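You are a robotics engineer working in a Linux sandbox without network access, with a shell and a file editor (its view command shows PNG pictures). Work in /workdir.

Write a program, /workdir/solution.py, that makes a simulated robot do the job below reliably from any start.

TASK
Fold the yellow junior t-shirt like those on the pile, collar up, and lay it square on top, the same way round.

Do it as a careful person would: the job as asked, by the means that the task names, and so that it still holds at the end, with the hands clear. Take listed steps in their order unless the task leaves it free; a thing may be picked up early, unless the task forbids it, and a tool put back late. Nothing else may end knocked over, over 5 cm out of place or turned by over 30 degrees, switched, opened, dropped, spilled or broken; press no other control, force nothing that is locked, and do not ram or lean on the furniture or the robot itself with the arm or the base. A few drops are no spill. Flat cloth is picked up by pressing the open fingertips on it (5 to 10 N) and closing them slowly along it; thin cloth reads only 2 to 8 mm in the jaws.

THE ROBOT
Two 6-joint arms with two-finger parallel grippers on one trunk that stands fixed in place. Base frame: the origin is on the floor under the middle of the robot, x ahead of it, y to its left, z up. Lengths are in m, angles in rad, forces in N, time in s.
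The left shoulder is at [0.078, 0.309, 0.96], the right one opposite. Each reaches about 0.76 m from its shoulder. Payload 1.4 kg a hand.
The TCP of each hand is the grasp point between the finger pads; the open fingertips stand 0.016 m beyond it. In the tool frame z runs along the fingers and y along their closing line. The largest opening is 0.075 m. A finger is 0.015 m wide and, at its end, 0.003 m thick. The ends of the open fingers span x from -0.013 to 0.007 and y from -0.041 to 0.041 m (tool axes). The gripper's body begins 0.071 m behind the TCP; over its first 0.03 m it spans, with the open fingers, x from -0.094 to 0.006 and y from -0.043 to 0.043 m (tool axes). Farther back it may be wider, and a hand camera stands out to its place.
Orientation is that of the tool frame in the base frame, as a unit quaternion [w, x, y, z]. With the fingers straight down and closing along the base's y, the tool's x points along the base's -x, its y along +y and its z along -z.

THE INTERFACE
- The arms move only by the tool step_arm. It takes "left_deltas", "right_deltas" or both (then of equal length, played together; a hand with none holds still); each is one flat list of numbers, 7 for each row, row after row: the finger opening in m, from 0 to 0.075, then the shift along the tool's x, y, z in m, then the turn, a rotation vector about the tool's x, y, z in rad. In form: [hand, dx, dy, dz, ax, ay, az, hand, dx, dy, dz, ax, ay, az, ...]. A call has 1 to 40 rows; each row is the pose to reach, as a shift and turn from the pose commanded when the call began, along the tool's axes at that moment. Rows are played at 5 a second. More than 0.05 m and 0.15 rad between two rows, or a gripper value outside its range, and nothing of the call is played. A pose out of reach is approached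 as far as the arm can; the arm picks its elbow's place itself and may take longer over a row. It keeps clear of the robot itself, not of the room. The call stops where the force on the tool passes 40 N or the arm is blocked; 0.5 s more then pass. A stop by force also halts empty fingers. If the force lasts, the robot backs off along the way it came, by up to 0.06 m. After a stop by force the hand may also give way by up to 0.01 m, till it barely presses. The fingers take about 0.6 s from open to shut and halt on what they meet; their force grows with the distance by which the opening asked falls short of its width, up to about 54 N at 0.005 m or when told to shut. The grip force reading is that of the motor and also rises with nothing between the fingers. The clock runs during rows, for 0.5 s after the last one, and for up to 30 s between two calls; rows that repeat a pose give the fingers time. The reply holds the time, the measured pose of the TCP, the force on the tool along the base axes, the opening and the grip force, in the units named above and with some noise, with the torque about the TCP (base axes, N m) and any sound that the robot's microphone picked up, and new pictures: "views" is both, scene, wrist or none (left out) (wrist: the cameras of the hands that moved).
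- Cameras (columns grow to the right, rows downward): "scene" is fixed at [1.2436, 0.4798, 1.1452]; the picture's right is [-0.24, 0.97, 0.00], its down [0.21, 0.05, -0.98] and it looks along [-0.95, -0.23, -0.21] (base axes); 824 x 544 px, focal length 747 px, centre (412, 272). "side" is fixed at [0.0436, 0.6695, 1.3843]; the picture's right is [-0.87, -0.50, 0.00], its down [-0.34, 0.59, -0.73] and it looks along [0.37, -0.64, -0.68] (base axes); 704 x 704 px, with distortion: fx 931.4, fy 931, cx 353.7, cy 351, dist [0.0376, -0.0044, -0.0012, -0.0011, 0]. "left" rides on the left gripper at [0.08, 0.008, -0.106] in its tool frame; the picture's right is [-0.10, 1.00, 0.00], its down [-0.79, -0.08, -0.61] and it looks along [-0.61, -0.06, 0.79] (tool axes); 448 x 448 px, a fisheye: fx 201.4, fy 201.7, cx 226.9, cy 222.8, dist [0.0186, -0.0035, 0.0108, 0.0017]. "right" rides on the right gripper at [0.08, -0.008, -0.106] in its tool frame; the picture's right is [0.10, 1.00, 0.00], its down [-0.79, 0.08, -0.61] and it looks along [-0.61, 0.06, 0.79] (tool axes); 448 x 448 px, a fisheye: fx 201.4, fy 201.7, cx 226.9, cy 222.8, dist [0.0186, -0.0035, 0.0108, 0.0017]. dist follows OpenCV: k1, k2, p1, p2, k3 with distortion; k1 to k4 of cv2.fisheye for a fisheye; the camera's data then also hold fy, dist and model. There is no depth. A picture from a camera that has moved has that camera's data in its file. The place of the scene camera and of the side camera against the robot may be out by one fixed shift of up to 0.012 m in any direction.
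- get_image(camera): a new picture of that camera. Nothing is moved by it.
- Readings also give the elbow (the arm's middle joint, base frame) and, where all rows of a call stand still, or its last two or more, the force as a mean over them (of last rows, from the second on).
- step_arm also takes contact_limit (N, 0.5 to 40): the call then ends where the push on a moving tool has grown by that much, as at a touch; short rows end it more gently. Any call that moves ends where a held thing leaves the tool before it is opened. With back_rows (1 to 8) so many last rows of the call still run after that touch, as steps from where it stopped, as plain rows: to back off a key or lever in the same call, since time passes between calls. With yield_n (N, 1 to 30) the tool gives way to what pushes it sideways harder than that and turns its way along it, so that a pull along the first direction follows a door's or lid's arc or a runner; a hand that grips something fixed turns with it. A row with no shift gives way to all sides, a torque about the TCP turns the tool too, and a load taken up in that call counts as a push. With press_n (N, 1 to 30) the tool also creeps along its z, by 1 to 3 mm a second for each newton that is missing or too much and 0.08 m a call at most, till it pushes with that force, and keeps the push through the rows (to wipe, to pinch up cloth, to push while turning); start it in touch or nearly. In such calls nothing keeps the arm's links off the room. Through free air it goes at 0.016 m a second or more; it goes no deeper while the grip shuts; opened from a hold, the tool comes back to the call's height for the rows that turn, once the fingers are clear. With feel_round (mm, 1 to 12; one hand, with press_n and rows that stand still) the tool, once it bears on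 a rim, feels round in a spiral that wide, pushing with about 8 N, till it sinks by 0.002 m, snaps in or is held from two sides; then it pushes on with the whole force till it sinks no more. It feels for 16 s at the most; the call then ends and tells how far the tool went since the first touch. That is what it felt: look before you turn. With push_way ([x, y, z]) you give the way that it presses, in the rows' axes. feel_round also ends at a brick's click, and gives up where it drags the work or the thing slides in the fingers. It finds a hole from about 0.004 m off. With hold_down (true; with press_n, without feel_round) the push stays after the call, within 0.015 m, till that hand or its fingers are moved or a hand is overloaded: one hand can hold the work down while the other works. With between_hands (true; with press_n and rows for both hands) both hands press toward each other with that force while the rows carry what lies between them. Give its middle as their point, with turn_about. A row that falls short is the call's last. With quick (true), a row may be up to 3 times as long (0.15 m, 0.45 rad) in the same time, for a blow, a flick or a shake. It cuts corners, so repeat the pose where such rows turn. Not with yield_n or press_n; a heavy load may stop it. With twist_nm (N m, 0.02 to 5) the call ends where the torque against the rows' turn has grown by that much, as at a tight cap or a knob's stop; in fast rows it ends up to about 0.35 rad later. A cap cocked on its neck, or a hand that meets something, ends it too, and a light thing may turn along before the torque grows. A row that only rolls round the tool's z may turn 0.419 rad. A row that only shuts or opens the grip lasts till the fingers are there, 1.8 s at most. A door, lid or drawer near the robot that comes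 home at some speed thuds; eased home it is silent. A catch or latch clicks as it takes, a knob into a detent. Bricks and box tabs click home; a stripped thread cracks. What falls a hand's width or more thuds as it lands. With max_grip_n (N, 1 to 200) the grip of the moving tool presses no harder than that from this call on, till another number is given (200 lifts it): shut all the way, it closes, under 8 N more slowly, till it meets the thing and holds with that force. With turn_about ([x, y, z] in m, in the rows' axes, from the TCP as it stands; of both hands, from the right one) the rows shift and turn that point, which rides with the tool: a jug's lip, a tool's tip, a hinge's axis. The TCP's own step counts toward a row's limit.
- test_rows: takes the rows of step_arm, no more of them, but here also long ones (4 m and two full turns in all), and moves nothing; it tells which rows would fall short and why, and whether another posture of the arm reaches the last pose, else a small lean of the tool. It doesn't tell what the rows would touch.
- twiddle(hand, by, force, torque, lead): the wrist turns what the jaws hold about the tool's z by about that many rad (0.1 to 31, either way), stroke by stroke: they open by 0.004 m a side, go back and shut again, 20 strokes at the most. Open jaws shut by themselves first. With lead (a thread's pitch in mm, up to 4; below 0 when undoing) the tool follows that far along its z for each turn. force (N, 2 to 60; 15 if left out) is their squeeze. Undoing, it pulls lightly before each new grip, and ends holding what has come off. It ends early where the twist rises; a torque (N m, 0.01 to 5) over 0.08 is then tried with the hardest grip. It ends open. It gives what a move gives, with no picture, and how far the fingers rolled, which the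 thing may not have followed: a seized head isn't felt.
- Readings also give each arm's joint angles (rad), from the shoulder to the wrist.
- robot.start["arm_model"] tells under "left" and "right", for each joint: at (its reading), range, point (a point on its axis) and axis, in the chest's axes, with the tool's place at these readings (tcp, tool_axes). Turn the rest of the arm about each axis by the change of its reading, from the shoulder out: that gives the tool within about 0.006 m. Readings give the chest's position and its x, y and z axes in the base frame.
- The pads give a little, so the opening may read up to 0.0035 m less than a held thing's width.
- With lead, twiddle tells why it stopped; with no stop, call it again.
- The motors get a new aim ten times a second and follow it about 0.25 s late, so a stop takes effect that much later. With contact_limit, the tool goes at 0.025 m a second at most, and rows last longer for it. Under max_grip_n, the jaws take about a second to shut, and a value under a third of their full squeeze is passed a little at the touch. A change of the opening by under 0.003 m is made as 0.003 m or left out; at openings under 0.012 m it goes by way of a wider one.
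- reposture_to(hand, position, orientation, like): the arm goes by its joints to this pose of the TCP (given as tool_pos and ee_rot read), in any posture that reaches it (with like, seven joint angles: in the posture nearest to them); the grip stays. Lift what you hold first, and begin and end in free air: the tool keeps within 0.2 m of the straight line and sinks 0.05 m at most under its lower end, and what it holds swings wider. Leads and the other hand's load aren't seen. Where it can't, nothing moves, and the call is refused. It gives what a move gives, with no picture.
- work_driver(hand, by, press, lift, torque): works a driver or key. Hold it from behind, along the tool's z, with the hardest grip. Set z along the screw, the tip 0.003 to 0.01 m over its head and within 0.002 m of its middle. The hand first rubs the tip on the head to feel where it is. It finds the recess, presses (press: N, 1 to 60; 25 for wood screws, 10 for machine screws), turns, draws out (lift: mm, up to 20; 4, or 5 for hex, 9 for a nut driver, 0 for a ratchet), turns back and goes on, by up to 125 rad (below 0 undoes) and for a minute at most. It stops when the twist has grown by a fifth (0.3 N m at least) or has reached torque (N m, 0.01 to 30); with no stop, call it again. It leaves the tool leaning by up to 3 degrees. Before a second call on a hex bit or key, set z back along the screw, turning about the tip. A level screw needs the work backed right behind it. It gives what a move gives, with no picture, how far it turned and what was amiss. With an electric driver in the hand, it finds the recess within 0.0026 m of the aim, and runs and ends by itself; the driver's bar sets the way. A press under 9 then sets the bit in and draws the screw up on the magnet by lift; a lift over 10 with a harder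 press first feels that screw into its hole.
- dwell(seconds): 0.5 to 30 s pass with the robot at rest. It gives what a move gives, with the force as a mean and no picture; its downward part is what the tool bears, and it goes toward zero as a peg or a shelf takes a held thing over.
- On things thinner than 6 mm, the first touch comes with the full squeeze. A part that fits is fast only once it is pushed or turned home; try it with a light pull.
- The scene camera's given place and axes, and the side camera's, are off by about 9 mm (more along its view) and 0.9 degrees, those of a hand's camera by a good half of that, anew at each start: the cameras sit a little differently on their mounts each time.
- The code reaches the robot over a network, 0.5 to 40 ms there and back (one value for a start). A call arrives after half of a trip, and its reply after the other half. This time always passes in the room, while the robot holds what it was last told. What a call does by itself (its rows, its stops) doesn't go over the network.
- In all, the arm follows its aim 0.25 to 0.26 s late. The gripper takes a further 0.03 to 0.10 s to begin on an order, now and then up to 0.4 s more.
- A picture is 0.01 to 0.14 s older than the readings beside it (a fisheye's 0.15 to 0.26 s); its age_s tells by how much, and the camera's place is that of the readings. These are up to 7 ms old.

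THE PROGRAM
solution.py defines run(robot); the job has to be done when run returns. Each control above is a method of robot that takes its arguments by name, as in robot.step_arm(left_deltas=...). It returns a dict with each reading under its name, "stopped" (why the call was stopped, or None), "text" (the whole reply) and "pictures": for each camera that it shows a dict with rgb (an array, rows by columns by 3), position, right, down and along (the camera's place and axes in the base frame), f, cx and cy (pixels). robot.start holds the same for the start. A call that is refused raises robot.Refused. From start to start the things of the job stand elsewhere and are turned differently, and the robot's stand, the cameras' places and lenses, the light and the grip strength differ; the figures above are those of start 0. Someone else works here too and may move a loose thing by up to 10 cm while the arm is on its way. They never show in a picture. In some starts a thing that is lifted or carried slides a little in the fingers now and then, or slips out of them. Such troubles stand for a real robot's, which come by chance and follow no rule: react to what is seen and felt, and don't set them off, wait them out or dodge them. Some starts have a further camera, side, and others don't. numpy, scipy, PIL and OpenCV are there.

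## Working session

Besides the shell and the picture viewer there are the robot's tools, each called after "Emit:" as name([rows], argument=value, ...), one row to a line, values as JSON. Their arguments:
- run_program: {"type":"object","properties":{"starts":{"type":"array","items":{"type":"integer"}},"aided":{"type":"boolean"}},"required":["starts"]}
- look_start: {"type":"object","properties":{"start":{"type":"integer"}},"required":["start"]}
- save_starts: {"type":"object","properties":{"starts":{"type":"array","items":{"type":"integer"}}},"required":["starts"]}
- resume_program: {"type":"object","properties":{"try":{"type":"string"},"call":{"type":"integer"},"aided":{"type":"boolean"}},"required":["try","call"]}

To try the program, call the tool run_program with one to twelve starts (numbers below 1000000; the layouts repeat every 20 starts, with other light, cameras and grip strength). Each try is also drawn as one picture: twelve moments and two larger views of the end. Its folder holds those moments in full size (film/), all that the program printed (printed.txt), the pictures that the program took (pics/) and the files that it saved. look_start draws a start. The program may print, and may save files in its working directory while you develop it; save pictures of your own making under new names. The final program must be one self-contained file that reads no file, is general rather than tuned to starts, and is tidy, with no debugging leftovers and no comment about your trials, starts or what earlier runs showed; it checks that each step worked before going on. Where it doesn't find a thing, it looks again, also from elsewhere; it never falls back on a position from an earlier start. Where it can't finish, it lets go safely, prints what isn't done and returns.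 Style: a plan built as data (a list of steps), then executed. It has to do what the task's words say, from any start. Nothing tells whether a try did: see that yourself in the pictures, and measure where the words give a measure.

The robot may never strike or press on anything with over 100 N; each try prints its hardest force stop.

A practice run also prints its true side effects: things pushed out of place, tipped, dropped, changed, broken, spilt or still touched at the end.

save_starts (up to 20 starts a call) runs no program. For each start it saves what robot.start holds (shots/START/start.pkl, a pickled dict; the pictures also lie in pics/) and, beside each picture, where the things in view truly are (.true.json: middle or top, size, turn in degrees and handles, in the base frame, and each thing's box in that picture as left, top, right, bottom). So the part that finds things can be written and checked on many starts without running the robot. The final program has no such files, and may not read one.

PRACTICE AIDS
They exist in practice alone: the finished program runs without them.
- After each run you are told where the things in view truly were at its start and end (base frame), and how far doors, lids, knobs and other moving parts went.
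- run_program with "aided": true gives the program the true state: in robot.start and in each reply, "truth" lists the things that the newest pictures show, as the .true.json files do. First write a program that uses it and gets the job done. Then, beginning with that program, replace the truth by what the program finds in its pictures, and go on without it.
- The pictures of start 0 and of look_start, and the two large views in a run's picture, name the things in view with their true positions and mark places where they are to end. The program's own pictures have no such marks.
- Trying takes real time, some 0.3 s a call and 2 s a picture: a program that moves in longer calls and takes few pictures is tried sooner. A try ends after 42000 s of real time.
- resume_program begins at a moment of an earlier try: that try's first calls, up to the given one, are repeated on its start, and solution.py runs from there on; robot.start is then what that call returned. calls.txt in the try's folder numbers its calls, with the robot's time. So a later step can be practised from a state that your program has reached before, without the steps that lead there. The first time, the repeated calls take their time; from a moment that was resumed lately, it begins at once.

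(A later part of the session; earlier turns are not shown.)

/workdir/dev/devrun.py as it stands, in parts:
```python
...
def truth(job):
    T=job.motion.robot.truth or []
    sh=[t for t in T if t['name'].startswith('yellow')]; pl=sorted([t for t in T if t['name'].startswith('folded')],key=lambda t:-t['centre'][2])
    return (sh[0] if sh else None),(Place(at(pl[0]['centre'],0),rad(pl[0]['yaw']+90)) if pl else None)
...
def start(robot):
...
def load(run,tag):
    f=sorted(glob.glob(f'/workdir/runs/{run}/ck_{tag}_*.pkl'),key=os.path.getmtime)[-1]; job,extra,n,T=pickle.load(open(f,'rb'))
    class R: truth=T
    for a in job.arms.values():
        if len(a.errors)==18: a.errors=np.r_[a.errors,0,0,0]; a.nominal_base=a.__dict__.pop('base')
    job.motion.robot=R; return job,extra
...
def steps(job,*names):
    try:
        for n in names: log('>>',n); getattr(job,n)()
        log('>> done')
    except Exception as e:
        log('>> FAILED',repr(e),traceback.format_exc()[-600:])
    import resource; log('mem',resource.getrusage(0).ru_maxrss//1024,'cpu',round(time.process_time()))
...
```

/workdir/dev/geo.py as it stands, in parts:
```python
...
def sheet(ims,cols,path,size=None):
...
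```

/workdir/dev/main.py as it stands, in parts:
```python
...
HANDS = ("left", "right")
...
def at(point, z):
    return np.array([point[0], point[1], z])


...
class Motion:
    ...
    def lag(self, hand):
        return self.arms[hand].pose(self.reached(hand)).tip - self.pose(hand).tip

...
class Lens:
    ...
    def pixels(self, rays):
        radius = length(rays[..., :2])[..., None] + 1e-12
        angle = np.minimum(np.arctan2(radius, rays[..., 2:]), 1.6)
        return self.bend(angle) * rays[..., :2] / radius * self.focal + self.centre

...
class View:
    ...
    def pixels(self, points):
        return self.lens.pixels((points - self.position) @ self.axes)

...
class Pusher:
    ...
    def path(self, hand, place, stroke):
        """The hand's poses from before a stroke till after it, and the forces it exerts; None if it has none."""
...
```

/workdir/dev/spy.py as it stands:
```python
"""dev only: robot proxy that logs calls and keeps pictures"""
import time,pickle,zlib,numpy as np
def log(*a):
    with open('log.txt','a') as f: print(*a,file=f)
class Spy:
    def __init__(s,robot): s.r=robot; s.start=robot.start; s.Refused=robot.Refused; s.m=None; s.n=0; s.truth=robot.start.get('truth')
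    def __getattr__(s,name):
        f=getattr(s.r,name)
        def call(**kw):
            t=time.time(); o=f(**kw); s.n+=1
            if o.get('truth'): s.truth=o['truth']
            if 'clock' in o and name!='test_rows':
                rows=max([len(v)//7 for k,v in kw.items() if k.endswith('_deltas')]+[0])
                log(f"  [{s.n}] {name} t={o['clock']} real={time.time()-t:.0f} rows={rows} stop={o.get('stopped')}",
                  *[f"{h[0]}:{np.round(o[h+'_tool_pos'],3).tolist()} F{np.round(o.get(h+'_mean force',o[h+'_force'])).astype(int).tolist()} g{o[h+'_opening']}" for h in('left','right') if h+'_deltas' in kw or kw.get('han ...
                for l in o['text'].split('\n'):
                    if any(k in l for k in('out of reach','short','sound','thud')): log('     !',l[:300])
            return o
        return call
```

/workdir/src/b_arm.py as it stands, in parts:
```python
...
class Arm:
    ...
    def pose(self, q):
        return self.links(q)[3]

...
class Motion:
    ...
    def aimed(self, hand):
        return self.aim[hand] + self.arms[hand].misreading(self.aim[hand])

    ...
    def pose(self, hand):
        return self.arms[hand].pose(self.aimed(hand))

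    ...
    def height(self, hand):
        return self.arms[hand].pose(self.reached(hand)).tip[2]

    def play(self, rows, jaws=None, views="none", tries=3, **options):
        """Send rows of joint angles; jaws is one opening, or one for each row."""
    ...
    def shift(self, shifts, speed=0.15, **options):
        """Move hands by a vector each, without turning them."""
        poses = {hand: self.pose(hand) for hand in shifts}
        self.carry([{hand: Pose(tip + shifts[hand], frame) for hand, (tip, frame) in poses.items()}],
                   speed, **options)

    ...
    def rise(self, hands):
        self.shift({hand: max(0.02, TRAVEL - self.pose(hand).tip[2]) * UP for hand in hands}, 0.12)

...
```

```bash
cd /workdir && cat dev/devrun.py dev/laid.py dev/strokes.py dev/build.py dev/ed.py; cat solution.py; ls runs | tail -30
```

```text
"""dev only: checkpoints and logging around the job"""
import sys,os,glob,pickle,copyreg,time,traceback; sys.path.insert(0,'/workdir/dev')
import main
from main import *
from spy import Spy,log
np.set_printoptions(precision=3,suppress=True,linewidth=200)
def P(p): return '(%.3f %.3f %.0f)'%(*p.middle[:2],np.degrees(wrap(p.heading)))
def truth(job):
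    T=job.motion.robot.truth or []
    sh=[t for t in T if t['name'].startswith('yellow')]; pl=sorted([t for t in T if t['name'].startswith('folded')],key=lambda t:-t['centre'][2])
    return (sh[0] if sh else None),(Place(at(pl[0]['centre'],0),rad(pl[0]['yaw']+90)) if pl else None)
class Pk(pickle.Pickler):
    def __init__(s,f,keep): super().__init__(f); s.keep=keep
    def reducer_override(s,o):
        if isinstance(o,Spy): return (type(None),())
        if isinstance(o,View) and not any(o is k for k in s.keep): return (copyreg._reconstructor,(View,object,None),{k:v for k,v in o.__dict__.items() if k not in('rgb','clear','yellow','red','green')})
        return NotImplemented
def key(r): return '%.1f_%.3f_%.3f'%(r['clock'],r['left_tool_pos'][0],r['right_tool_pos'][1])
def save(job,tag,extra=None,keep=8):
    r=job.motion.reply; job.motion.reply={k:v for k,v in r.items() if k!='pictures'}
    with open(f'ck_{tag}_{key(r)}.pkl','wb') as f: Pk(f,job.calibration.views[-keep:]).dump((job,extra,job.motion.robot.n,job.motion.robot.truth))
    job.motion.reply=r; log(f'== CK {tag} call {job.motion.robot.n} t={r["clock"]}')
def start(robot):
    spy=Spy(robot)
    if robot.start['clock']==0: return Job(spy),None
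    s=os.getcwd().split('_start')[1]; c=[]
    for f in glob.glob(f'/workdir/runs/*_start{s}/ck_*.pkl'):
        t,x,y=map(float,f[:-4].split('_')[-3:]); c.append((abs(t-robot.start['clock'])*.002+abs(x-robot.start['left_tool_pos'][0])+abs(y-robot.start['right_tool_pos'][1]),-os.path.getmtime(f),f))
    d,_,f=min(c); job,extra,spy.n,_=pickle.load(open(f,'rb')); log('resumed',f,d)
    job.motion.robot=spy; job.motion.reply=robot.start
    return job,extra
def load(run,tag):
    f=sorted(glob.glob(f'/workdir/runs/{run}/ck_{tag}_*.pkl'),key=os.path.getmtime)[-1]; job,extra,n,T=pickle.load(open(f,'rb'))
    class R: truth=T
    for a in job.arms.values():
        if len(a.errors)==18: a.errors=np.r_[a.errors,0,0,0]; a.nominal_base=a.__dict__.pop('base')
    job.motion.robot=R; return job,extra
def L(job): return [(*t['centre'][:2],(t['yaw']+270)%360-180) for t in sorted([t for t in job.motion.robot.truth if t['name'].startswith('folded')],key=lambda t:-t['centre'][2])]
def layers(job): return ' '.join('(%.3f %.3f %.0f)'%l for l in L(job))

def brief(job):
    sh,_=truth(job)
    return 'open %.2f hem %s sleeves %s neck %s'%(sh['lies_open'],*[np.array(sh['own_corners'])[k:k+2].tolist() for k in(0,2)],sh['neck'])+' corners %s top %s'%(sh['corners'],sh['top_z']) if sh else '-'
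def hook(job,tag):
    if tag=='hang': job.motion.robot.get_image(camera='scene')
    elif tag=='setback': job.motion.robot.get_image(camera='scene'); return
    elif tag=='pushed': log('  pile',P(job.pile),'true',layers(job)); return
    else: log('  truth',brief(job),'pile',P(job.pile),layers(job))
    job.count=getattr(job,'count',0)+1; save(job,tag+(str(job.count) if tag=='hang' else ''),keep=4)
Job.log=Motion.log=staticmethod(log); Job.hook=hook

def steps(job,*names):
    try:
        for n in names: log('>>',n); getattr(job,n)()
        log('>> done')
    except Exception as e:
        log('>> FAILED',repr(e),traceback.format_exc()[-600:])
    import resource; log('mem',resource.getrusage(0).ru_maxrss//1024,'cpu',round(time.process_time()))
def number(): return int(os.getcwd().split('_start')[1].split('_')[0])

def go(job,first=0):
    job.__dict__.setdefault('failures',0)
    try: execute(job,first); log('>> done')
    except Exception as e: log('>> CRASH',repr(e),traceback.format_exc()[-900:])
    log('  final',brief(job),layers(job))
#!/usr/bin/env python3
"""laid.py MODE size rundirs: top views (collar up) of the half-folded (h), laid (l) state, raw pictures (r); prints sizes against the pile"""
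from devrun import *
from geo import sheet
def top(v,place,z,R,n=400):
    a=np.linspace(R,-R,n); g=np.stack(np.meshgrid(a,a,[0.],indexing='ij'),-1)[:,:,0]@turn(2,place.heading).T+at(place.middle,z)
    return v.sample(v.rgb,g).astype('u1'),lambda p:tuple(((R-((np.array(p)[:3]-at(place.middle,0))@turn(2,place.heading))[1::-1])/(2*R)*(n-1)).astype(int).tolist())
def rel(p,pl): return np.round((np.array(p)-at(pl.middle,PILE_TOP))@turn(2,pl.heading)*1e3).astype(int).tolist()
if __name__=='__main__':
  ims=[]; mode=sys.argv[1]
  for run in sys.argv[3:]:
    if '_' not in run: runs=[os.path.basename(d) for d in sorted(glob.glob(f'/workdir/runs/{int(run):03d}_start*'))]
    else: runs=[run]
    for run in runs:
      for k in mode:
        try: job,_=load(run,{'h':'print','l':'laid','r':'laid','L':'laid','R':'laid'}[k])
        except IndexError: continue
        sh,pl=truth(job); V=job.calibration.views[-4:]; V=sorted(V,key=lambda v:length(at(v.position-job.middle,0)))
        if k in'rR':
            for v in (V if k=='R' else V[-1:]):
                c=v.pixels(at(pl.middle,.8)); ims.append(cv2.resize(cv2.getRectSubPix(v.rgb,(230,230),tuple(map(float,c))),(400,400),interpolation=cv2.INTER_CUBIC))
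            continue
        place=Place(job.middle,job.half_site.heading) if k=='h' else pl
        for v in V[:2 if k=='L' else 1]:
            im,px=top(v,place,.755 if k=='h' else .825,.25 if k=='h' else .16)
            if k!='h': cv2.polylines(im,[np.array([px(p) for p in pile_points(pl)[[0,2,8,6]]])],True,(255,0,255),1)
            for p,c in zip(list(sh['own_corners'])+[sh['neck']],[(0,0,0),(0,0,0),(255,0,0),(0,0,255),(255,255,255)]): cv2.circle(im,px(p),3,c,-1)
            for p in sh['corners']: cv2.circle(im,px(p),3,(0,255,255),1)
            cv2.putText(im,run.replace('_start','/'),(5,18),0,.6,(255,255,255),2); ims.append(im)
        if k in 'lL': print(run,'mid',rel(sh['centre'],pl),'size',sh.get('size'),'yaw',sh.get('yaw'),'corners',[rel(p,pl) for p in sh['corners']],'top',sh['top_z'])
  sheet(ims,4,'/workdir/v/s.png',int(sys.argv[2]))
#!/usr/bin/env python3
"""strokes.py RUN starts: planned against true pile strokes"""
import sys,re,glob; sys.path.insert(0,'/workdir/dev')
from devrun import *
num=r'-?\d+\.?\d*(?:e-?\d+)?'
for s in sys.argv[2].split(','):
    T=open(f'/workdir/runs/{int(sys.argv[1]):03d}_start{s}/log.txt').read().replace('np.float64','').replace('np.int64','').split('\n'); last=None; calls=[]
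    for l in T:
        if l.startswith('  ['): calls.append(l)
        if l.startswith('   stroke'):
            v=list(map(float,re.findall(num,l))); h=l.split()[1]; st=v[:3]; c=calls[-2]
        tr=re.findall(r'\((%s) (%s) (%s)\)'%(num,num,num),l)
        if (l.startswith('  pile') or l.startswith('  truth')) and len(tr)==4:
            now=np.array(tr,float)
            if l.startswith('  pile') and last is not None:
                way=rad(last[3,2])+st[0]*np.pi/2; d=now[1:]-last[1:]
                tip=last[3,:2]-HALF[int(st[0])%2]*unit(way)[:2]+st[1]*unit(way+np.pi/2)[:2]; off=tip-[.06,.3 if h=='left' else -.3]
                pl=np.degrees(pushed(Place(np.zeros(3),0.),Stroke(*map(np.array,(int(st[0]),*st[1:])))).heading)
                print(s,h[0],'f%d s%+.3f d%.3f'%tuple(st),'r %.2f a %3.0f'%(length(off),np.degrees(abs(wrap(way-bearing(off))))),'| top %.3f %3.0f bottom %.3f %3.0f plan %3.0f'%(d[0,:2]@unit(way)[:2],d[0,2],d[2,:2]@unit(way)[:2],d[2,2],pl),'SHEAR' if abs(d[0,2]-d[2,2])>2.5 or length(d[0,:2]-d[2,:2])>.008 else '')
            last=now
"""join src/*.py into dev/main.py (with dev hooks) and dev/final.py (without)"""
import glob,re
s='\n\n'.join(open(f).read() for f in sorted(glob.glob('/workdir/src/*.py')))
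open('/workdir/dev/main.py','w').write(s.replace("    number = 0\n    while number","    while number"))
s=s.replace('  # DEV\n\n\ndef execute','  # DEV\ndef execute')
s=''.join(l for l in s.splitlines(True) if not re.search(r'# DEV|(self|job)\.(log|hook)\(',l))
s=re.sub(r'(class \w+:\n)\n',r'\1',s)
open('/workdir/dev/final.py','w').write(s)
def sub(p,*pairs):
    p='/workdir/src/'+p; s=open(p).read()
    for a,b in zip(pairs[::2],pairs[1::2]):
        assert s.count(a)==1,(p,a,s.count(a))
        s=s.replace(a,b)
    open(p,'w').write(s)
def between(p,a,b,new):
    p='/workdir/src/'+p; s=open(p).read(); assert s.count(a)==1,(a,s.count(a)); i=s.index(a); j=s.index(b,i+1) if b else len(s)
    open(p,'w').write(s[:i]+new+s[j:])
import sys; sys.path.insert(0,'/workdir/dev')
from devrun import *
def run(robot):
    job,_=start(robot)
    go(job)
067_start1
067_start10
067_start13
067_start14
067_start16
067_start18
067_start2
067_start3
067_start5
067_start6
068_start16
068_start3
068_start6
069_start10
069_start13
069_start14
069_start16
069_start3
069_start7
070_start10
071_start101
071_start102
071_start105
071_start108
071_start109
071_start111
071_start112
071_start113
071_start115
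071_start117
```

```bash
cd /workdir && python3 dev/strokes.py 71 101,102,105,108,109,111,112,113,115,117; rm -f v/s.png; python3 dev/laid.py l 380 70 71
```

```text
101 r f1 s+0.033 d0.029 r 0.47 a 129 | top 0.036  -7 bottom 0.032  -6 plan  -8 
101 r f1 s-0.033 d0.095 r 0.50 a 116 | top 0.081  35 bottom 0.083  36 plan  27 
101 r f2 s-0.054 d0.051 r 0.45 a 152 | top 0.040  13 bottom 0.040  13 plan  24 
101 r f0 s-0.054 d0.073 r 0.39 a  81 | top 0.067  36 bottom 0.072  34 plan  35 
101 r f2 s+0.048 d0.051 r 0.47 a 108 | top 0.059 -26 bottom 0.071 -27 plan -21 SHEAR
101 r f3 s+0.058 d0.095 r 0.32 a  37 | top 0.072 -50 bottom 0.072 -47 plan -48 SHEAR
101 r f3 s+0.025 d0.029 r 0.42 a  74 | top 0.008  -4 bottom 0.010  -4 plan  -6 
102 r f1 s-0.075 d0.040 r 0.43 a  84 | top 0.039  28 bottom 0.043  28 plan  26 SHEAR
102 r f1 s-0.075 d0.062 r 0.48 a 102 | top 0.056  37 bottom 0.049  33 plan  40 SHEAR
102 l f3 s-0.050 d0.018 r 0.56 a   6 | top 0.017   4 bottom 0.013   3 plan   8 
102 r f3 s+0.066 d0.084 r 0.42 a  76 | top 0.071 -61 bottom 0.081 -56 plan -48 SHEAR
105 r f1 s-0.050 d0.095 r 0.50 a 116 | top 0.080  44 bottom 0.079  46 plan  41 
105 l f3 s+0.041 d0.095 r 0.58 a  25 | top 0.092 -38 bottom 0.093 -34 plan -34 SHEAR
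108 r f3 s+0.017 d0.084 r 0.56 a 108 | top 0.085 -23 bottom 0.086 -22 plan -12 
108 r f3 s-0.050 d0.051 r 0.50 a 123 | top 0.049  21 bottom 0.044  22 plan  22 
108 r f1 s-0.025 d0.073 r 0.55 a 106 | top 0.072  27 bottom 0.072  27 plan  16 
108 r f1 s+0.058 d0.018 r 0.50 a 128 | top 0.018  -6 bottom 0.013  -7 plan  -9 
108 r f1 s-0.017 d0.062 r 0.54 a 116 | top 0.064  20 bottom 0.075  21 plan   9 SHEAR
108 r f1 s+0.075 d0.018 r 0.47 a 134 | top 0.019 -11 bottom 0.017 -10 plan -12 
108 r f1 s-0.025 d0.084 r 0.53 a 116 | top 0.080  29 bottom 0.075  29 plan  18 
108 r f1 s+0.017 d0.029 r 0.49 a 137 | top 0.037  -3 bottom 0.037  -4 plan  -4 
108 r f1 s-0.041 d0.040 r 0.50 a 126 | top 0.039  15 bottom 0.043  17 plan  14 
108 l f2 s-0.054 d0.062 r 0.62 a  88 | top 0.047  15 bottom 0.043  12 plan  29 SHEAR
108 l f2 s-0.054 d0.018 r 0.62 a  71 | top 0.018  -1 bottom 0.017  -1 plan   9 
108 r f0 s-0.054 d0.018 r 0.39 a  81 | top 0.022   9 bottom 0.015   7 plan   9 
108 r f3 s+0.041 d0.084 r 0.32 a  38 | top 0.070 -33 bottom 0.079 -32 plan -30 SHEAR
108 r f3 s+0.058 d0.073 r 0.43 a  62 | top 0.057 -42 bottom 0.063 -37 plan -37 SHEAR
108 r f0 s+0.024 d0.073 r 0.35 a  14 | top 0.070 -15 bottom 0.061 -12 plan -15 SHEAR
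109 r f3 s-0.050 d0.040 r 0.29 a 101 | top 0.035  16 bottom 0.042  16 plan  17 
109 r f1 s-0.075 d0.040 r 0.47 a 125 | top 0.040  28 bottom 0.047  28 plan  26 
109 r f0 s-0.012 d0.040 r 0.28 a  71 | top 0.045   6 bottom 0.042   5 plan   4 
109 r f1 s+0.075 d0.029 r 0.39 a 157 | top 0.029 -22 bottom 0.025 -22 plan -19 
109 r f3 s+0.058 d0.062 r 0.36 a  83 | top 0.058 -34 bottom 0.050 -30 plan -31 SHEAR
111 r f3 s+0.075 d0.062 r 0.51 a  57 | top 0.055 -36 bottom 0.035 -23 plan -40 SHEAR
111 r f1 s+0.075 d0.029 r 0.52 a 130 | top 0.028 -18 bottom 0.015 -18 plan -19 SHEAR
111 r f3 s+0.025 d0.095 r 0.56 a  93 | top 0.092 -39 bottom 0.094 -39 plan -20 
111 r f1 s-0.075 d0.029 r 0.55 a  81 | top 0.036  17 bottom 0.021  10 plan  19 SHEAR
111 r f3 s+0.008 d0.095 r 0.55 a 113 | top 0.090 -22 bottom 0.095 -21 plan  -7 
111 r f1 s-0.033 d0.095 r 0.49 a  78 | top 0.024  57 bottom 0.032  49 plan  27 SHEAR
111 r f1 s+0.000 d0.062 r 0.51 a 120 | top 0.061   3 bottom 0.058   4 plan   0 
111 r f1 s-0.033 d0.095 r 0.51 a 116 | top 0.081  33 bottom 0.086  34 plan  27 
111 r f2 s-0.054 d0.029 r 0.46 a 154 | top 0.013   6 bottom 0.014   5 plan  14 
111 r f0 s-0.054 d0.095 r 0.37 a  67 | top 0.082  49 bottom 0.079  47 plan  45 
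111 r f3 s+0.075 d0.073 r 0.35 a  22 | top 0.059 -53 bottom 0.051 -36 plan -47 SHEAR
111 r f3 s-0.008 d0.051 r 0.39 a  48 | top 0.062  -5 bottom 0.064  -5 plan   4 
112 r f1 s+0.025 d0.029 r 0.49 a 127 | top 0.034  -8 bottom 0.028  -7 plan  -6 
112 r f1 s-0.025 d0.095 r 0.51 a 115 | top 0.087  31 bottom 0.090  31 plan  20 
112 r f1 s-0.017 d0.062 r 0.48 a 133 | top 0.067  13 bottom 0.071  13 plan   9 
112 r f0 s-0.042 d0.051 r 0.32 a  59 | top 0.053  20 bottom 0.049  19 plan  19 
112 l f2 s-0.030 d0.073 r 0.61 a  75 | top 0.069  21 bottom 0.060  21 plan  19 SHEAR
112 r f2 s+0.054 d0.040 r 0.45 a 111 | top 0.039 -23 bottom 0.046 -24 plan -19 SHEAR
112 r f3 s+0.041 d0.073 r 0.30 a  40 | top 0.059 -31 bottom 0.061 -29 plan -26 
112 r f3 s+0.025 d0.073 r 0.37 a  60 | top 0.065 -26 bottom 0.061 -25 plan -16 
113 l f3 s+0.017 d0.073 r 0.62 a  67 | top 0.078 -15 bottom 0.069 -15 plan -10 SHEAR
113 l f3 s-0.075 d0.073 r 0.57 a  74 | top 0.064  45 bottom 0.059  45 plan  47 
113 r f1 s-0.050 d0.062 r 0.49 a 113 | top 0.059  31 bottom 0.057  32 plan  27 
113 r f3 s+0.075 d0.062 r 0.40 a  69 | top 0.045 -52 bottom 0.068 -52 plan -40 SHEAR
113 r f1 s+0.041 d0.073 r 0.37 a 101 | top 0.070 -35 bottom 0.061 -34 plan -26 SHEAR
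113 r f1 s-0.033 d0.084 r 0.39 a  58 | top 0.093  29 bottom 0.100  29 plan  24 SHEAR
115 r f1 s-0.058 d0.040 r 0.46 a 139 | top 0.043  23 bottom 0.048  22 plan  20 
115 r f0 s-0.036 d0.084 r 0.31 a  87 | top 0.078  29 bottom 0.085  29 plan  26 
115 r f2 s+0.054 d0.062 r 0.42 a 116 | top 0.056 -33 bottom 0.063 -33 plan -29 SHEAR
115 r f3 s+0.041 d0.062 r 0.27 a  53 | top 0.057 -29 bottom 0.056 -27 plan -22 
115 r f3 s-0.050 d0.018 r 0.26 a  65 | top 0.015   7 bottom 0.017   7 plan   8 
117 r f1 s-0.050 d0.062 r 0.49 a 107 | top 0.059  32 bottom 0.059  32 plan  27 
117 l f2 s-0.042 d0.029 r 0.56 a  91 | top 0.031   9 bottom 0.031  10 plan  11 
117 r f0 s+0.000 d0.040 r 0.30 a  58 | top 0.036   1 bottom 0.033   0 plan   0 
117 r f3 s+0.075 d0.062 r 0.41 a  67 | top 0.055 -49 bottom 0.058 -44 plan -40 SHEAR
070_start10 mid [-16, -3, 15] size None yaw None corners [[88, 79, 21], [-111, 82, 30], [-122, -57, 25], [95, -94, 17]] top 0.842
071_start101 mid [-10, -3, 16] size None yaw None corners [[105, 95, 5], [-98, 95, 24], [-89, -113, 9], [95, -92, 1]] top 0.843
071_start102 mid [-2, -5, 14] size None yaw None corners [[99, 101, 14], [-101, 86, 39], [-78, -109, 20], [96, -109, -3]] top 0.851
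071_start105 mid [-8, -3, 14] size None yaw None corners [[102, 94, 14], [-102, 97, 25], [-89, -101, 7], [88, -90, 7]] top 0.848
071_start108 mid [-4, -2, 16] size None yaw None corners [[97, 87, 19], [-103, 92, 27], [-110, -64, 31], [94, -100, 11]] top 0.846
071_start109 mid [-11, 1, 16] size None yaw None corners [[102, 98, 14], [-105, 94, 34], [-89, -96, 4], [114, -60, 15]] top 0.848
071_start111 mid [-10, -4, 15] size None yaw None corners [[101, 92, 15], [-114, 88, 16], [-68, -113, 15], [94, -57, 44]] top 0.853
071_start112 mid [-19, -3, 15] size None yaw None corners [[98, 97, 8], [-111, 87, 33], [-114, -104, 5], [106, -62, 7]] top 0.849
071_start113 mid [-17, 4, 16] size None yaw None corners [[91, 90, 12], [-99, 92, 40], [-123, -68, 25], [90, -80, 7]] top 0.847
071_start115 mid [-10, 1, 14] size None yaw None corners [[96, 91, 11], [-112, 91, 29], [-112, -71, 23], [88, -97, -1]] top 0.851
071_start117 mid [-12, -3, 13] size None yaw None corners [[103, 94, 14], [-103, 91, 26], [-95, -110, 4], [77, -98, 11]] top 0.839
```

View /workdir/v/s.png

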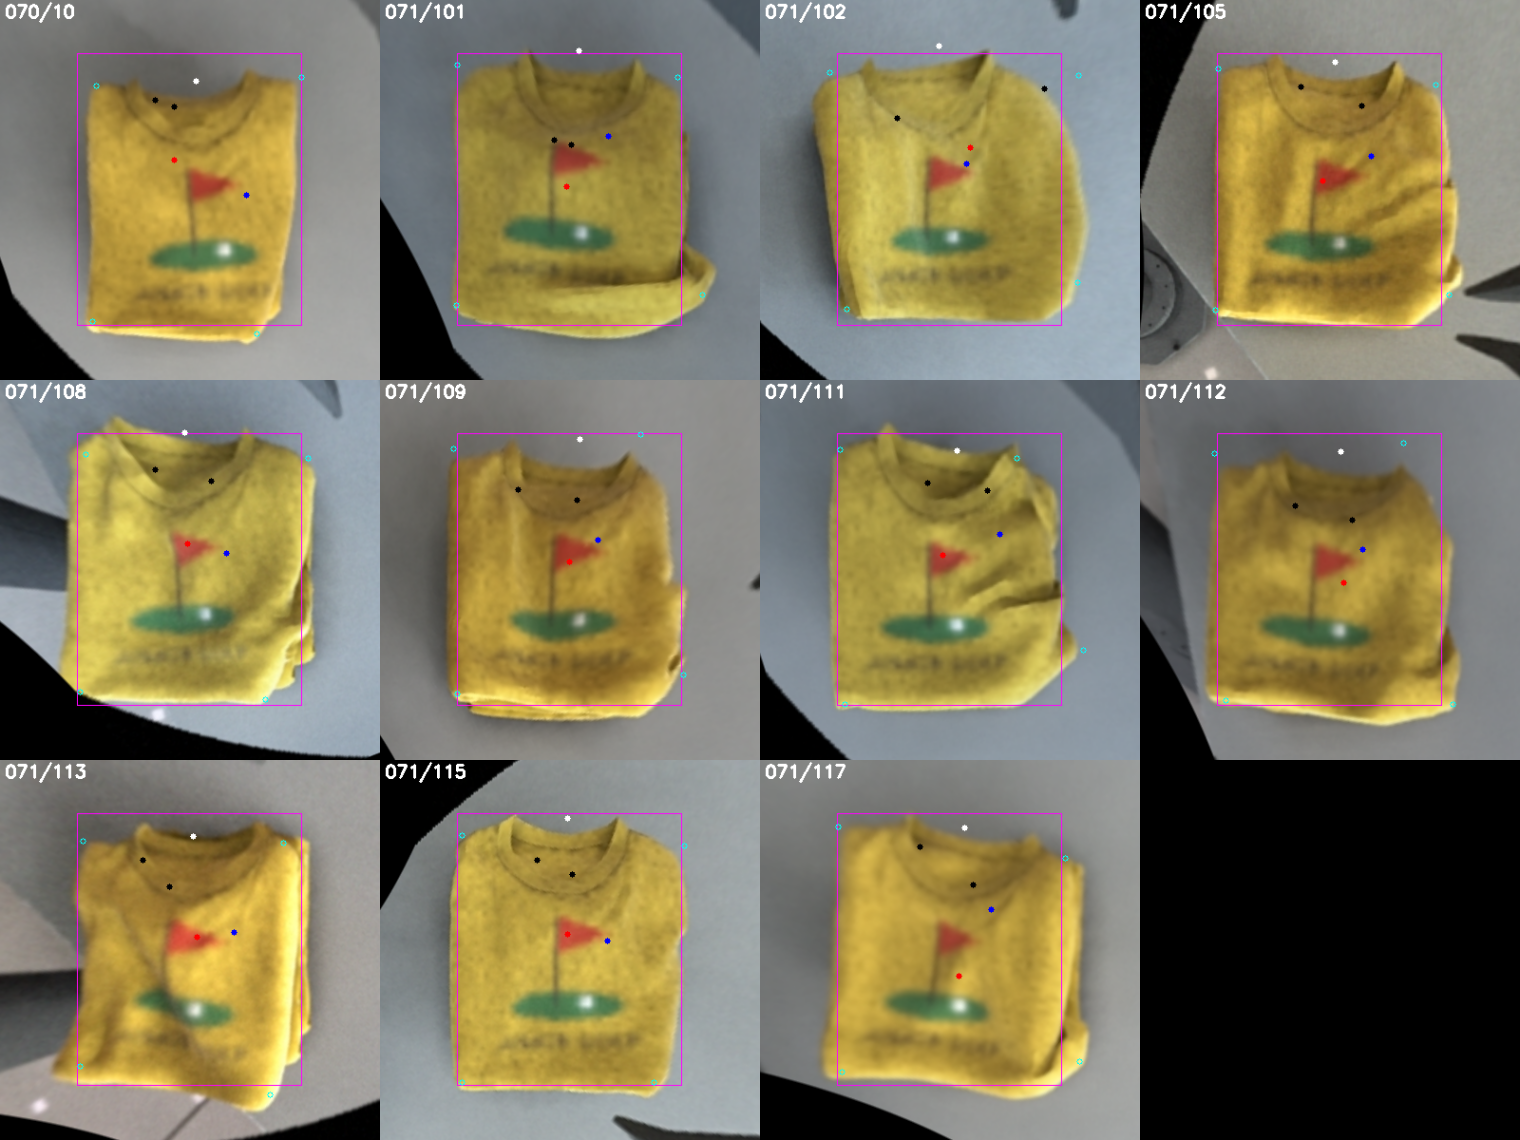

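```bash
cd /workdir && rm -f v/s.png; python3 dev/laid.py h 380 70 71; grep -h "took\|   half\|   flat" runs/071_start1{01,05,15}/log.txt | cut -c1-260
```

```text
   took [0.0037, 0.0034]
   took [0.0039, 0.0032]
   flat Place(middle=array([0.555, 0.098, 0.   ]), heading=np.float64(0.032367567552659626)) [-0.152  0.161] 1.0 0.125556
   took [0.0032, 0.003]
   half Place(middle=array([ 0.514, -0.02 ,  0.   ]), heading=np.float64(1.0385362909527234)) -0.12876747528378438 0.11150088974392112 (np.float64(-0.12876747528378438), np.float64(0.11150088974392112)) 1.0
   took [0.0046, 0.0046]
   took [0.0039, 0.0037]
   took [0.0032, 0.0031]
   flat Place(middle=array([0.566, 0.127, 0.   ]), heading=np.float64(0.03724958629528259)) [-0.154  0.165] 1.0 0.129944
   took [0.0034, 0.0035]
   half Place(middle=array([ 0.505, -0.032,  0.   ]), heading=np.float64(1.0124932578491155)) -0.11522065182606193 0.11145645433268798 (np.float64(-0.11522065182606193), np.float64(0.11145645433268798)) 1.0
   took [0.0065, 0.0062]
   took [0.0035, 0.0035]
   took [0.0027, 0.0026]
   flat Place(middle=array([0.566, 0.138, 0.   ]), heading=np.float64(0.04595570605447545)) [-0.153  0.166] 1.0 0.127404
   took [0.0033, 0.0032]
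   half Place(middle=array([ 0.502, -0.024,  0.   ]), heading=np.float64(1.0067326861773827)) -0.11950350649554498 0.11212189667169832 (np.float64(-0.11950350649554498), np.float64(0.11212189667169832)) 1.0
   took [0.0056, 0.0056]
```

View /workdir/v/s.png

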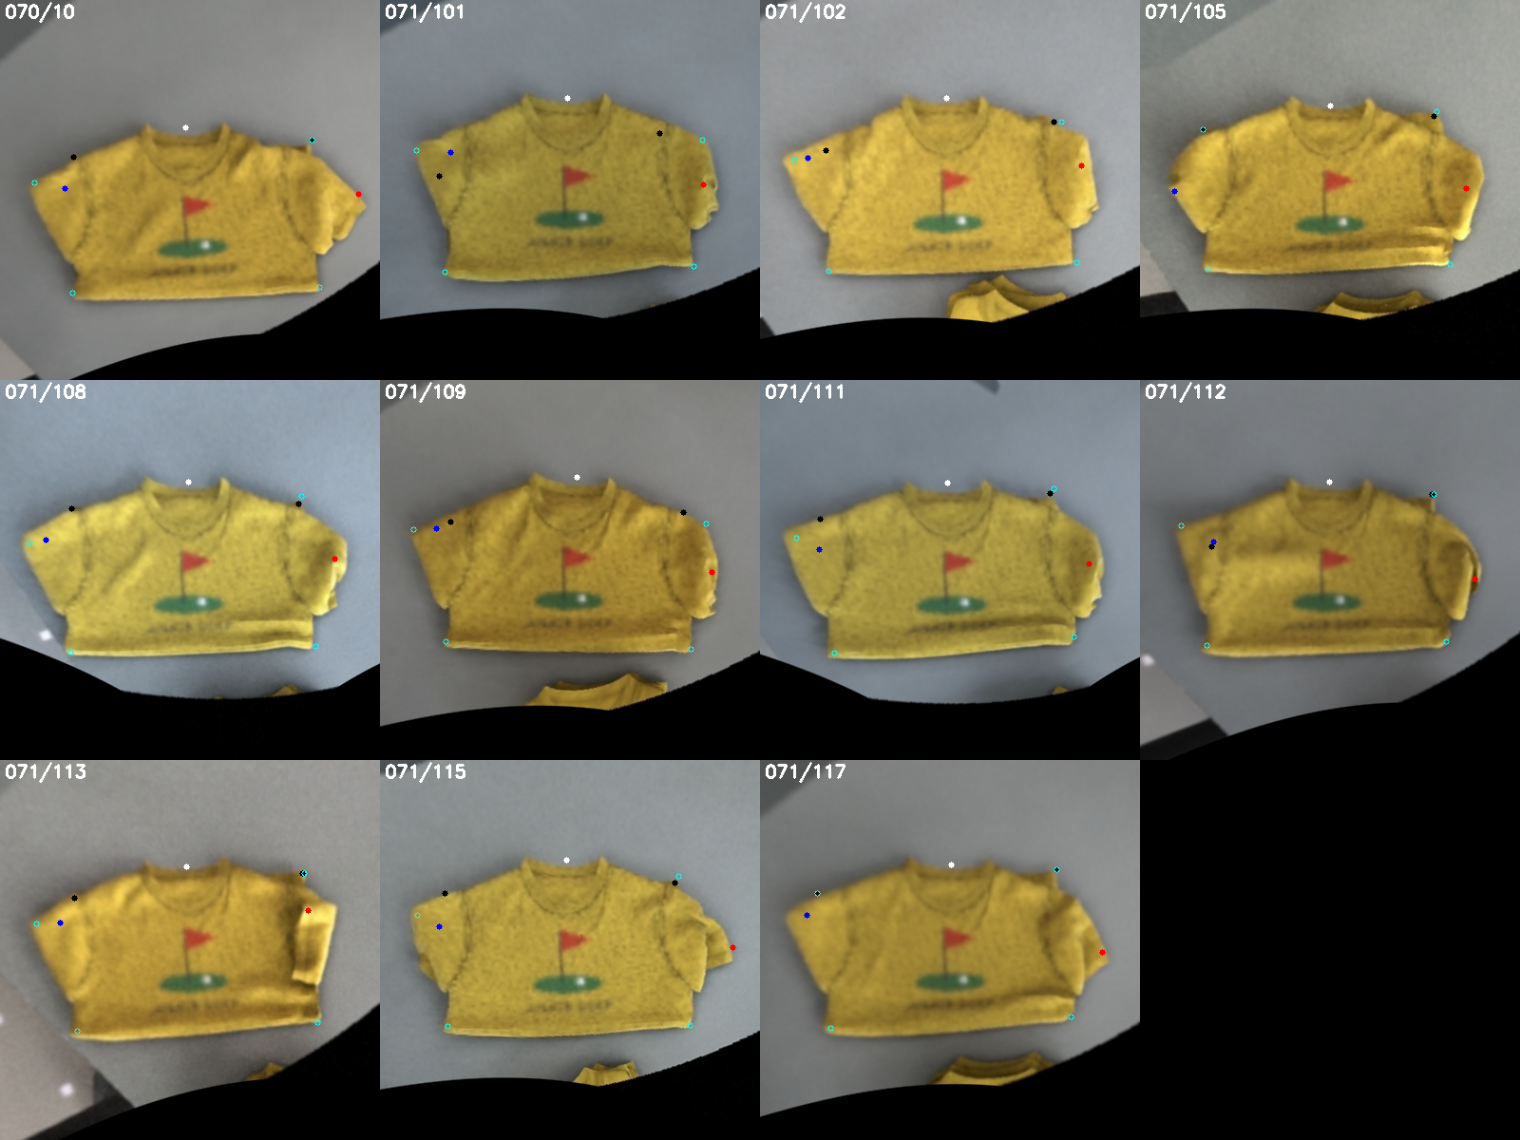

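```bash
cd /workdir && ls runs/071_start115 runs/071_start115/film; tail -3 runs/071_start115/calls.txt; grep -n "CK" runs/071_start105/log.txt; rm -f v/s.png; python3 - <<'E'
import sys; sys.path.insert(0,'dev')
from devrun import *
from geo import sheet
ims=[]
for run in ['071_start115','071_start105','070_start10']:
    job,_=load(run,'laid'); sh,pl=truth(job)
    for v in job.calibration.views[-4:]:
        c=v.pixels(at(pl.middle,.81)); ims.append(cv2.resize(cv2.getRectSubPix(v.rgb,(220,220),tuple(map(float,c))),(400,400),interpolation=cv2.INTER_CUBIC))
print(sh)
sheet(ims,4,'/workdir/v/s.png',380)
E
```

```text
runs/071_start115:
calls.txt
ck_hang2_70.5_0.350_-0.067.pkl
ck_hang4_112.2_0.516_-0.034.pkl
ck_hang6_201.8_0.456_-0.012.pkl
ck_hang8_247.7_0.329_-0.365.pkl
ck_heap_48.6_0.317_-0.153.pkl
ck_hem_89.9_0.363_0.076.pkl
ck_laid_272.8_0.376_-0.302.pkl
ck_print_185.5_0.404_-0.007.pkl
ck_print_228.2_0.476_-0.060.pkl
film
film.png
log.txt
pics
printed.txt
solution.py

runs/071_start115/film:
00_0s.png
01_22s.png
02_59s.png
03_71s.png
04_90s.png
05_111s.png
06_135s.png
07_168s.png
08_201s.png
09_228s.png
10_277s.png
11_321s.png
98 315.4 s step_arm
99 317.3 s step_arm
100 320.9 s step_arm
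15:== CK heap call 11 t=50.4
37:== CK hang2 call 24 t=74.3
46:== CK hem call 30 t=92.0
58:== CK hang4 call 38 t=112.7
80:== CK print call 52 t=171.0
93:== CK hang6 call 60 t=187.6
104:== CK print call 68 t=218.9
113:== CK hang8 call 74 t=238.2
122:== CK laid call 80 t=257.9
{'name': 'yellow junior t-shirt', 'centre': [0.419, -0.381, 0.817], 'corners': [[0.355, -0.266, 0.823], [0.321, -0.462, 0.832], [0.456, -0.494, 0.827], [0.527, -0.286, 0.819]], 'top_z': 0.842, 'own_corners': [[0.402, -0.286, 0.804], [0.417, -0.294, 0.804], [0.41, -0.338, 0.803], [0.466, -0.377, 0.817]], 'lies_open': 0.26, 'neck': [0.439, -0.276, 0.804]}
```

View /workdir/v/s.png

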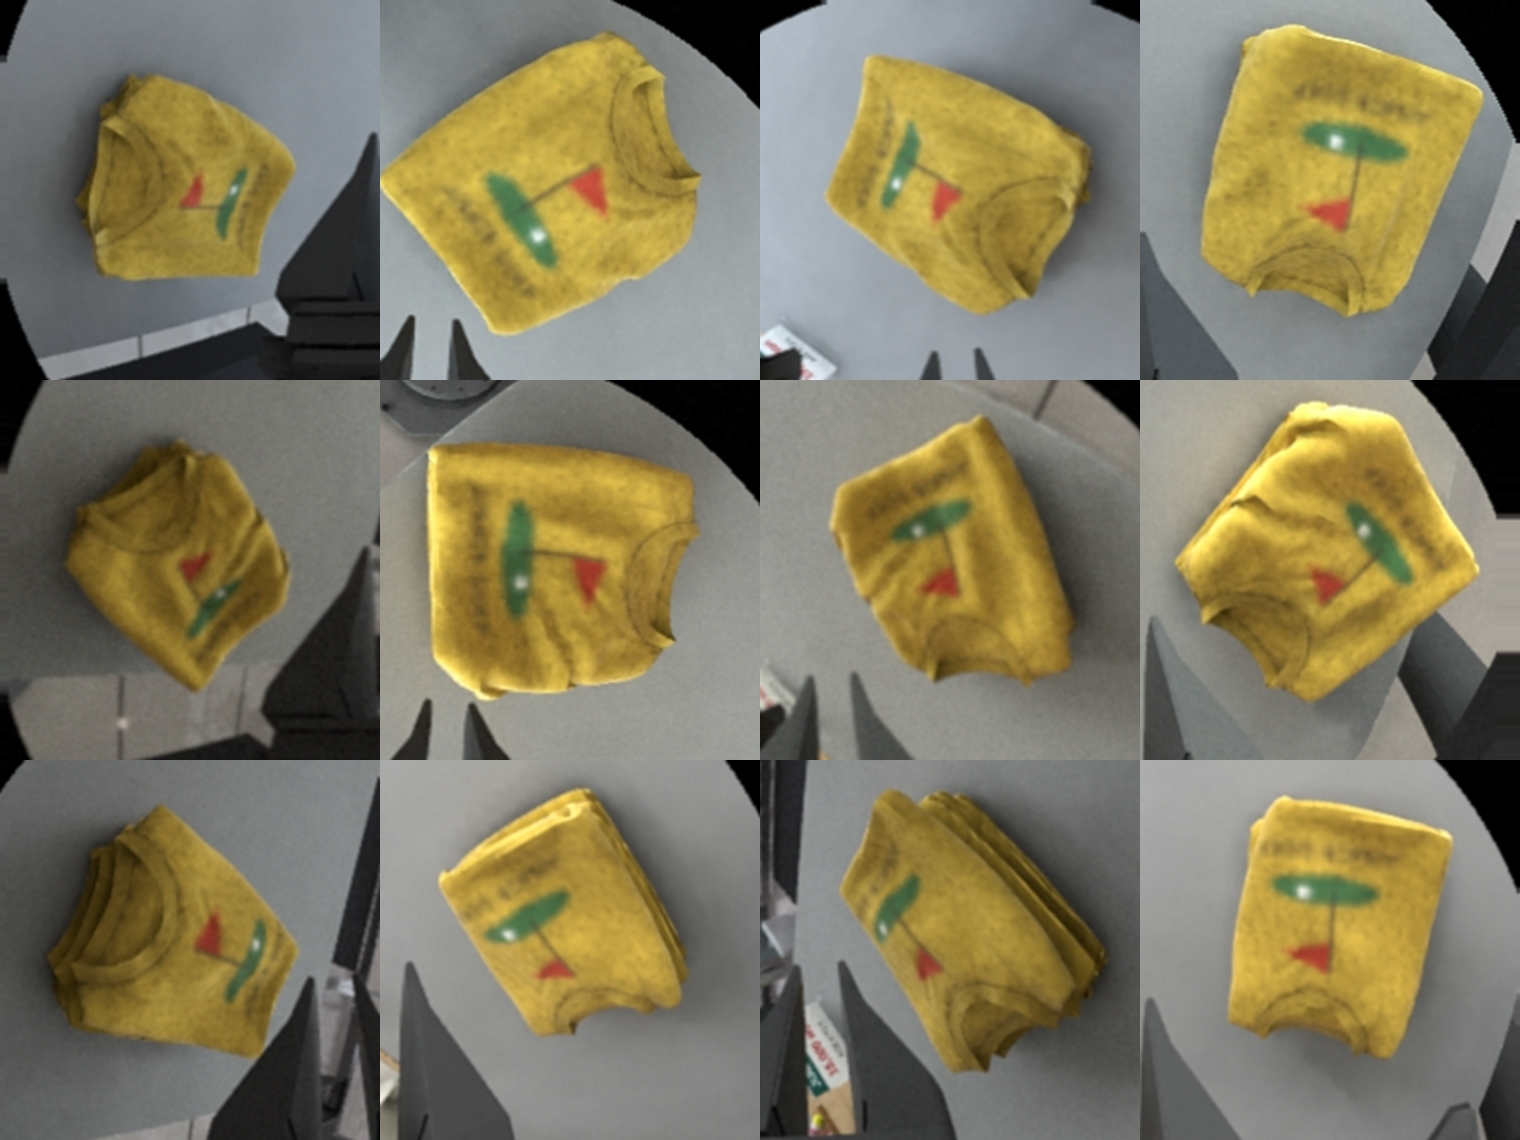

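```bash
cd /workdir
cat dev/spy.py; cat dev/last.py; cat > solution.py <<'E'
import sys; sys.path.insert(0,'/workdir/dev')
from devrun import *
def snap(m):
    for c in HANDS: m.robot.get_image(camera=c)
def run(robot):
    job,_=start(robot); m=job.motion
    job.hook=lambda tag: snap(m) if tag=='hang' else None
    take=job.take
    def take2(*a,**k): take(*a,**k); snap(m)
    job.take=take2
    def let_go(hands,jaws=0.03):
        snap(m); log('lag',m.lag('left'),m.lag('right'),m.height('left'),m.height('right'))
        m.play({hand: [m.aimed(hand)] * 3 for hand in hands}, jaws); snap(m)
        m.shift({hand: -0.05 * m.pose(hand).frame[:, 2] for hand in hands}, 0.1); snap(m)
        m.rise(hands); snap(m)
    m.let_go=let_go
    steps(job,'fold_in_half')
E
```

```text
"""dev only: robot proxy that logs calls and keeps pictures"""
import time,pickle,zlib,numpy as np
def log(*a):
    with open('log.txt','a') as f: print(*a,file=f)
class Spy:
    def __init__(s,robot): s.r=robot; s.start=robot.start; s.Refused=robot.Refused; s.m=None; s.n=0; s.truth=robot.start.get('truth')
    def __getattr__(s,name):
        f=getattr(s.r,name)
        def call(**kw):
            t=time.time(); o=f(**kw); s.n+=1
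            if o.get('truth'): s.truth=o['truth']
            if 'clock' in o and name!='test_rows':
                rows=max([len(v)//7 for k,v in kw.items() if k.endswith('_deltas')]+[0])
                log(f"  [{s.n}] {name} t={o['clock']} real={time.time()-t:.0f} rows={rows} stop={o.get('stopped')}",
                  *[f"{h[0]}:{np.round(o[h+'_tool_pos'],3).tolist()} F{np.round(o.get(h+'_mean force',o[h+'_force'])).astype(int).tolist()} g{o[h+'_opening']}" for h in('left','right') if h+'_deltas' in kw or kw.get('hand')==h])
                for l in o['text'].split('\n'):
                    if any(k in l for k in('out of reach','short','sound','thud')): log('     !',l[:300])
            return o
        return call
#!/usr/bin/env python3
"""last.py RUN N cols size [regex]: the last N pictures"""
import sys,glob,re; sys.path.insert(0,'/workdir/dev')
from geo import *
a=sys.argv[1]
run=sorted(glob.glob('/workdir/runs/*'))[-1] if a=='-' else (glob.glob(f'/workdir/runs/{int(a):03d}_*')[0] if a.isdigit() else '/workdir/runs/'+a)
rx=sys.argv[5] if len(sys.argv)>5 else 'left|right|scene'
fs=[f for f in sorted(glob.glob(run+'/pics/*.png')) if re.search(rx,f.split('/')[-1])][-int(sys.argv[2]):]
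ims=[]
for f in fs:
    im=np.array(Image.open(f).convert('RGB'))
    if im.shape[0]==448: im=im[:296]
    elif im.shape[0]==im.shape[1]: im=np.pad(im,((0,0),(0,int(im.shape[0]*.51)),(0,0)))
    im=im.copy(); cv2.putText(im,f.split('/')[-1][:-4],(5,18),0,0.6,(255,0,255),2); ims.append(im)
sheet(ims,int(sys.argv[3]),'/workdir/v/s.png',int(sys.argv[4])); print(run,len(fs))
```

Emit:
resume_program(try="071_start105", call=52, aided=true)

```text
start 105: the program ran to its end; ended at 204 s after 25 calls; force stops 0; side effects: junior pile was pushed out of place; picture: runs/072_start105/film.png
truly, at the start (base frame, m): yellow junior t-shirt middle [0.426, -0.106, 0.77], its own corners (two of the hem, then the upper outer ends) [[0.39, -0.107, 0.742], [0.432, -0.129, 0.742], [0.464, -0.189, 0.741], [0.423, -0.01, 0.741]], the middle of its top edge [0.49, -0.091, 0.741], 21% lying open; folded yellow t-shirt middle [0.467, -0.351, 0.792], turned -78.0 degrees; folded yellow t-shirt middle [0.467, -0.347, 0.771], turned -77.0 degrees; folded yellow t-shirt middle [0.475, -0.35, 0.75], turned -80.0 degrees
truly, at the end (base frame, m): yellow junior t-shirt middle [0.499, -0.043, 0.747], its own corners (two of the hem, then the upper outer ends) [[0.412, 0.121, 0.742], [0.672, -0.043, 0.742], [0.658, -0.14, 0.741], [0.354, 0.074, 0.741]], the middle of its top edge [0.566, 0.053, 0.742], 51% lying open; folded yellow t-shirt middle [0.404, -0.283, 0.792], turned -37.0 degrees; folded yellow t-shirt middle [0.411, -0.282, 0.771], turned -33.0 degrees; folded yellow t-shirt middle [0.417, -0.28, 0.75], turned -34.0 degrees
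```

```bash
cd /workdir; tail -22 runs/072_start105/log.txt | cut -c1-200; rm -f v/s.png; python3 dev/last.py 72 12 4 448
```

```text
>> fold_in_half
  [53] step_arm t=174.2 real=3 rows=13 stop=None l:[0.518, 0.28, 1.069] F[-4, 0, -3] g0.0162 r:[0.364, 0.024, 1.036] F[-3, -3, -3] g0.0154
  [54] step_arm t=177.7 real=3 rows=13 stop=None l:[0.4, 0.244, 1.08] F[3, 0, 3] g0.0162 r:[0.45, -0.015, 1.031] F[2, 3, 1] g0.0154
   flat Place(middle=array([0.567, 0.128, 0.   ]), heading=np.float64(0.038242556828379445)) [-0.153  0.165] 1.0 0.130848
   take cost 0.00
  [55] step_arm t=181.0 real=2 rows=7 stop=None l:[0.445, 0.259, 0.916] F[-2, -1, 0] g0.0502 r:[0.45, -0.025, 0.908] F[-9, -6, -2] g0.0504
  [56] step_arm t=183.1 real=2 rows=7 stop=None l:[0.452, 0.258, 0.792] F[2, 0, 1] g0.0502 r:[0.455, -0.021, 0.791] F[1, 2, 2] g0.0504
  [57] step_arm t=184.4 real=8 rows=4 stop=None l:[0.452, 0.258, 0.758] F[0, -1, 2] g0.0502 r:[0.455, -0.023, 0.759] F[0, 0, 7] g0.0504
  [58] step_arm t=185.2 real=10 rows=1 stop=None l:[0.453, 0.258, 0.757] F[-3, 0, 6] g0.0502
  [59] step_arm t=188.9 real=59 rows=8 stop=None l:[0.445, 0.259, 0.756] F[-2, -1, 10] g0.0033 r:[0.45, -0.024, 0.758] F[-3, -2, 8] g0.0034
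   took [0.0033, 0.0034]
  [62] step_arm t=192.9 real=58 rows=17 stop=None l:[0.456, 0.166, 1.049] F[-4, 2, -4] g0.0033 r:[0.675, -0.01, 1.052] F[-8, -3, -2] g0.0032
   width 0.275 tension 0.008
  [63] step_arm t=194.1 real=15 rows=3 stop=None l:[0.452, 0.168, 1.049] F[5, -2, 2] g0.0033 r:[0.683, -0.016, 1.047] F[-5, -2, -1] g0.0032
   width 0.295 tension 0.016
  [66] step_arm t=199.2 real=80 rows=21 stop=None l:[0.332, -0.031, 0.782] F[0, -1, 0] g0.0033 r:[0.572, -0.199, 0.767] F[2, 1, 0] g0.0032
lag [ 0.006 -0.004  0.006] [-0.001  0.008 -0.001] 0.7588906169430032 0.7520382489800619
  [69] step_arm t=200.5 real=23 rows=3 stop=None l:[0.331, -0.03, 0.781] F[0, 1, 1] g0.0302 r:[0.573, -0.2, 0.767] F[5, 0, 0] g0.0301
  [72] step_arm t=201.7 real=18 rows=3 stop=None l:[0.31, -0.042, 0.825] F[-2, 6, 0] g0.0302 r:[0.559, -0.234, 0.795] F[-2, 1, -2] g0.0302
  [75] step_arm t=203.5 real=1 rows=5 stop=None l:[0.304, -0.036, 0.917] F[5, -8, 1] g0.0302 r:[0.56, -0.235, 0.902] F[0, 0, -2] g0.0302
>> done
mem 181 cpu 3
/workdir/runs/072_start105 12
```

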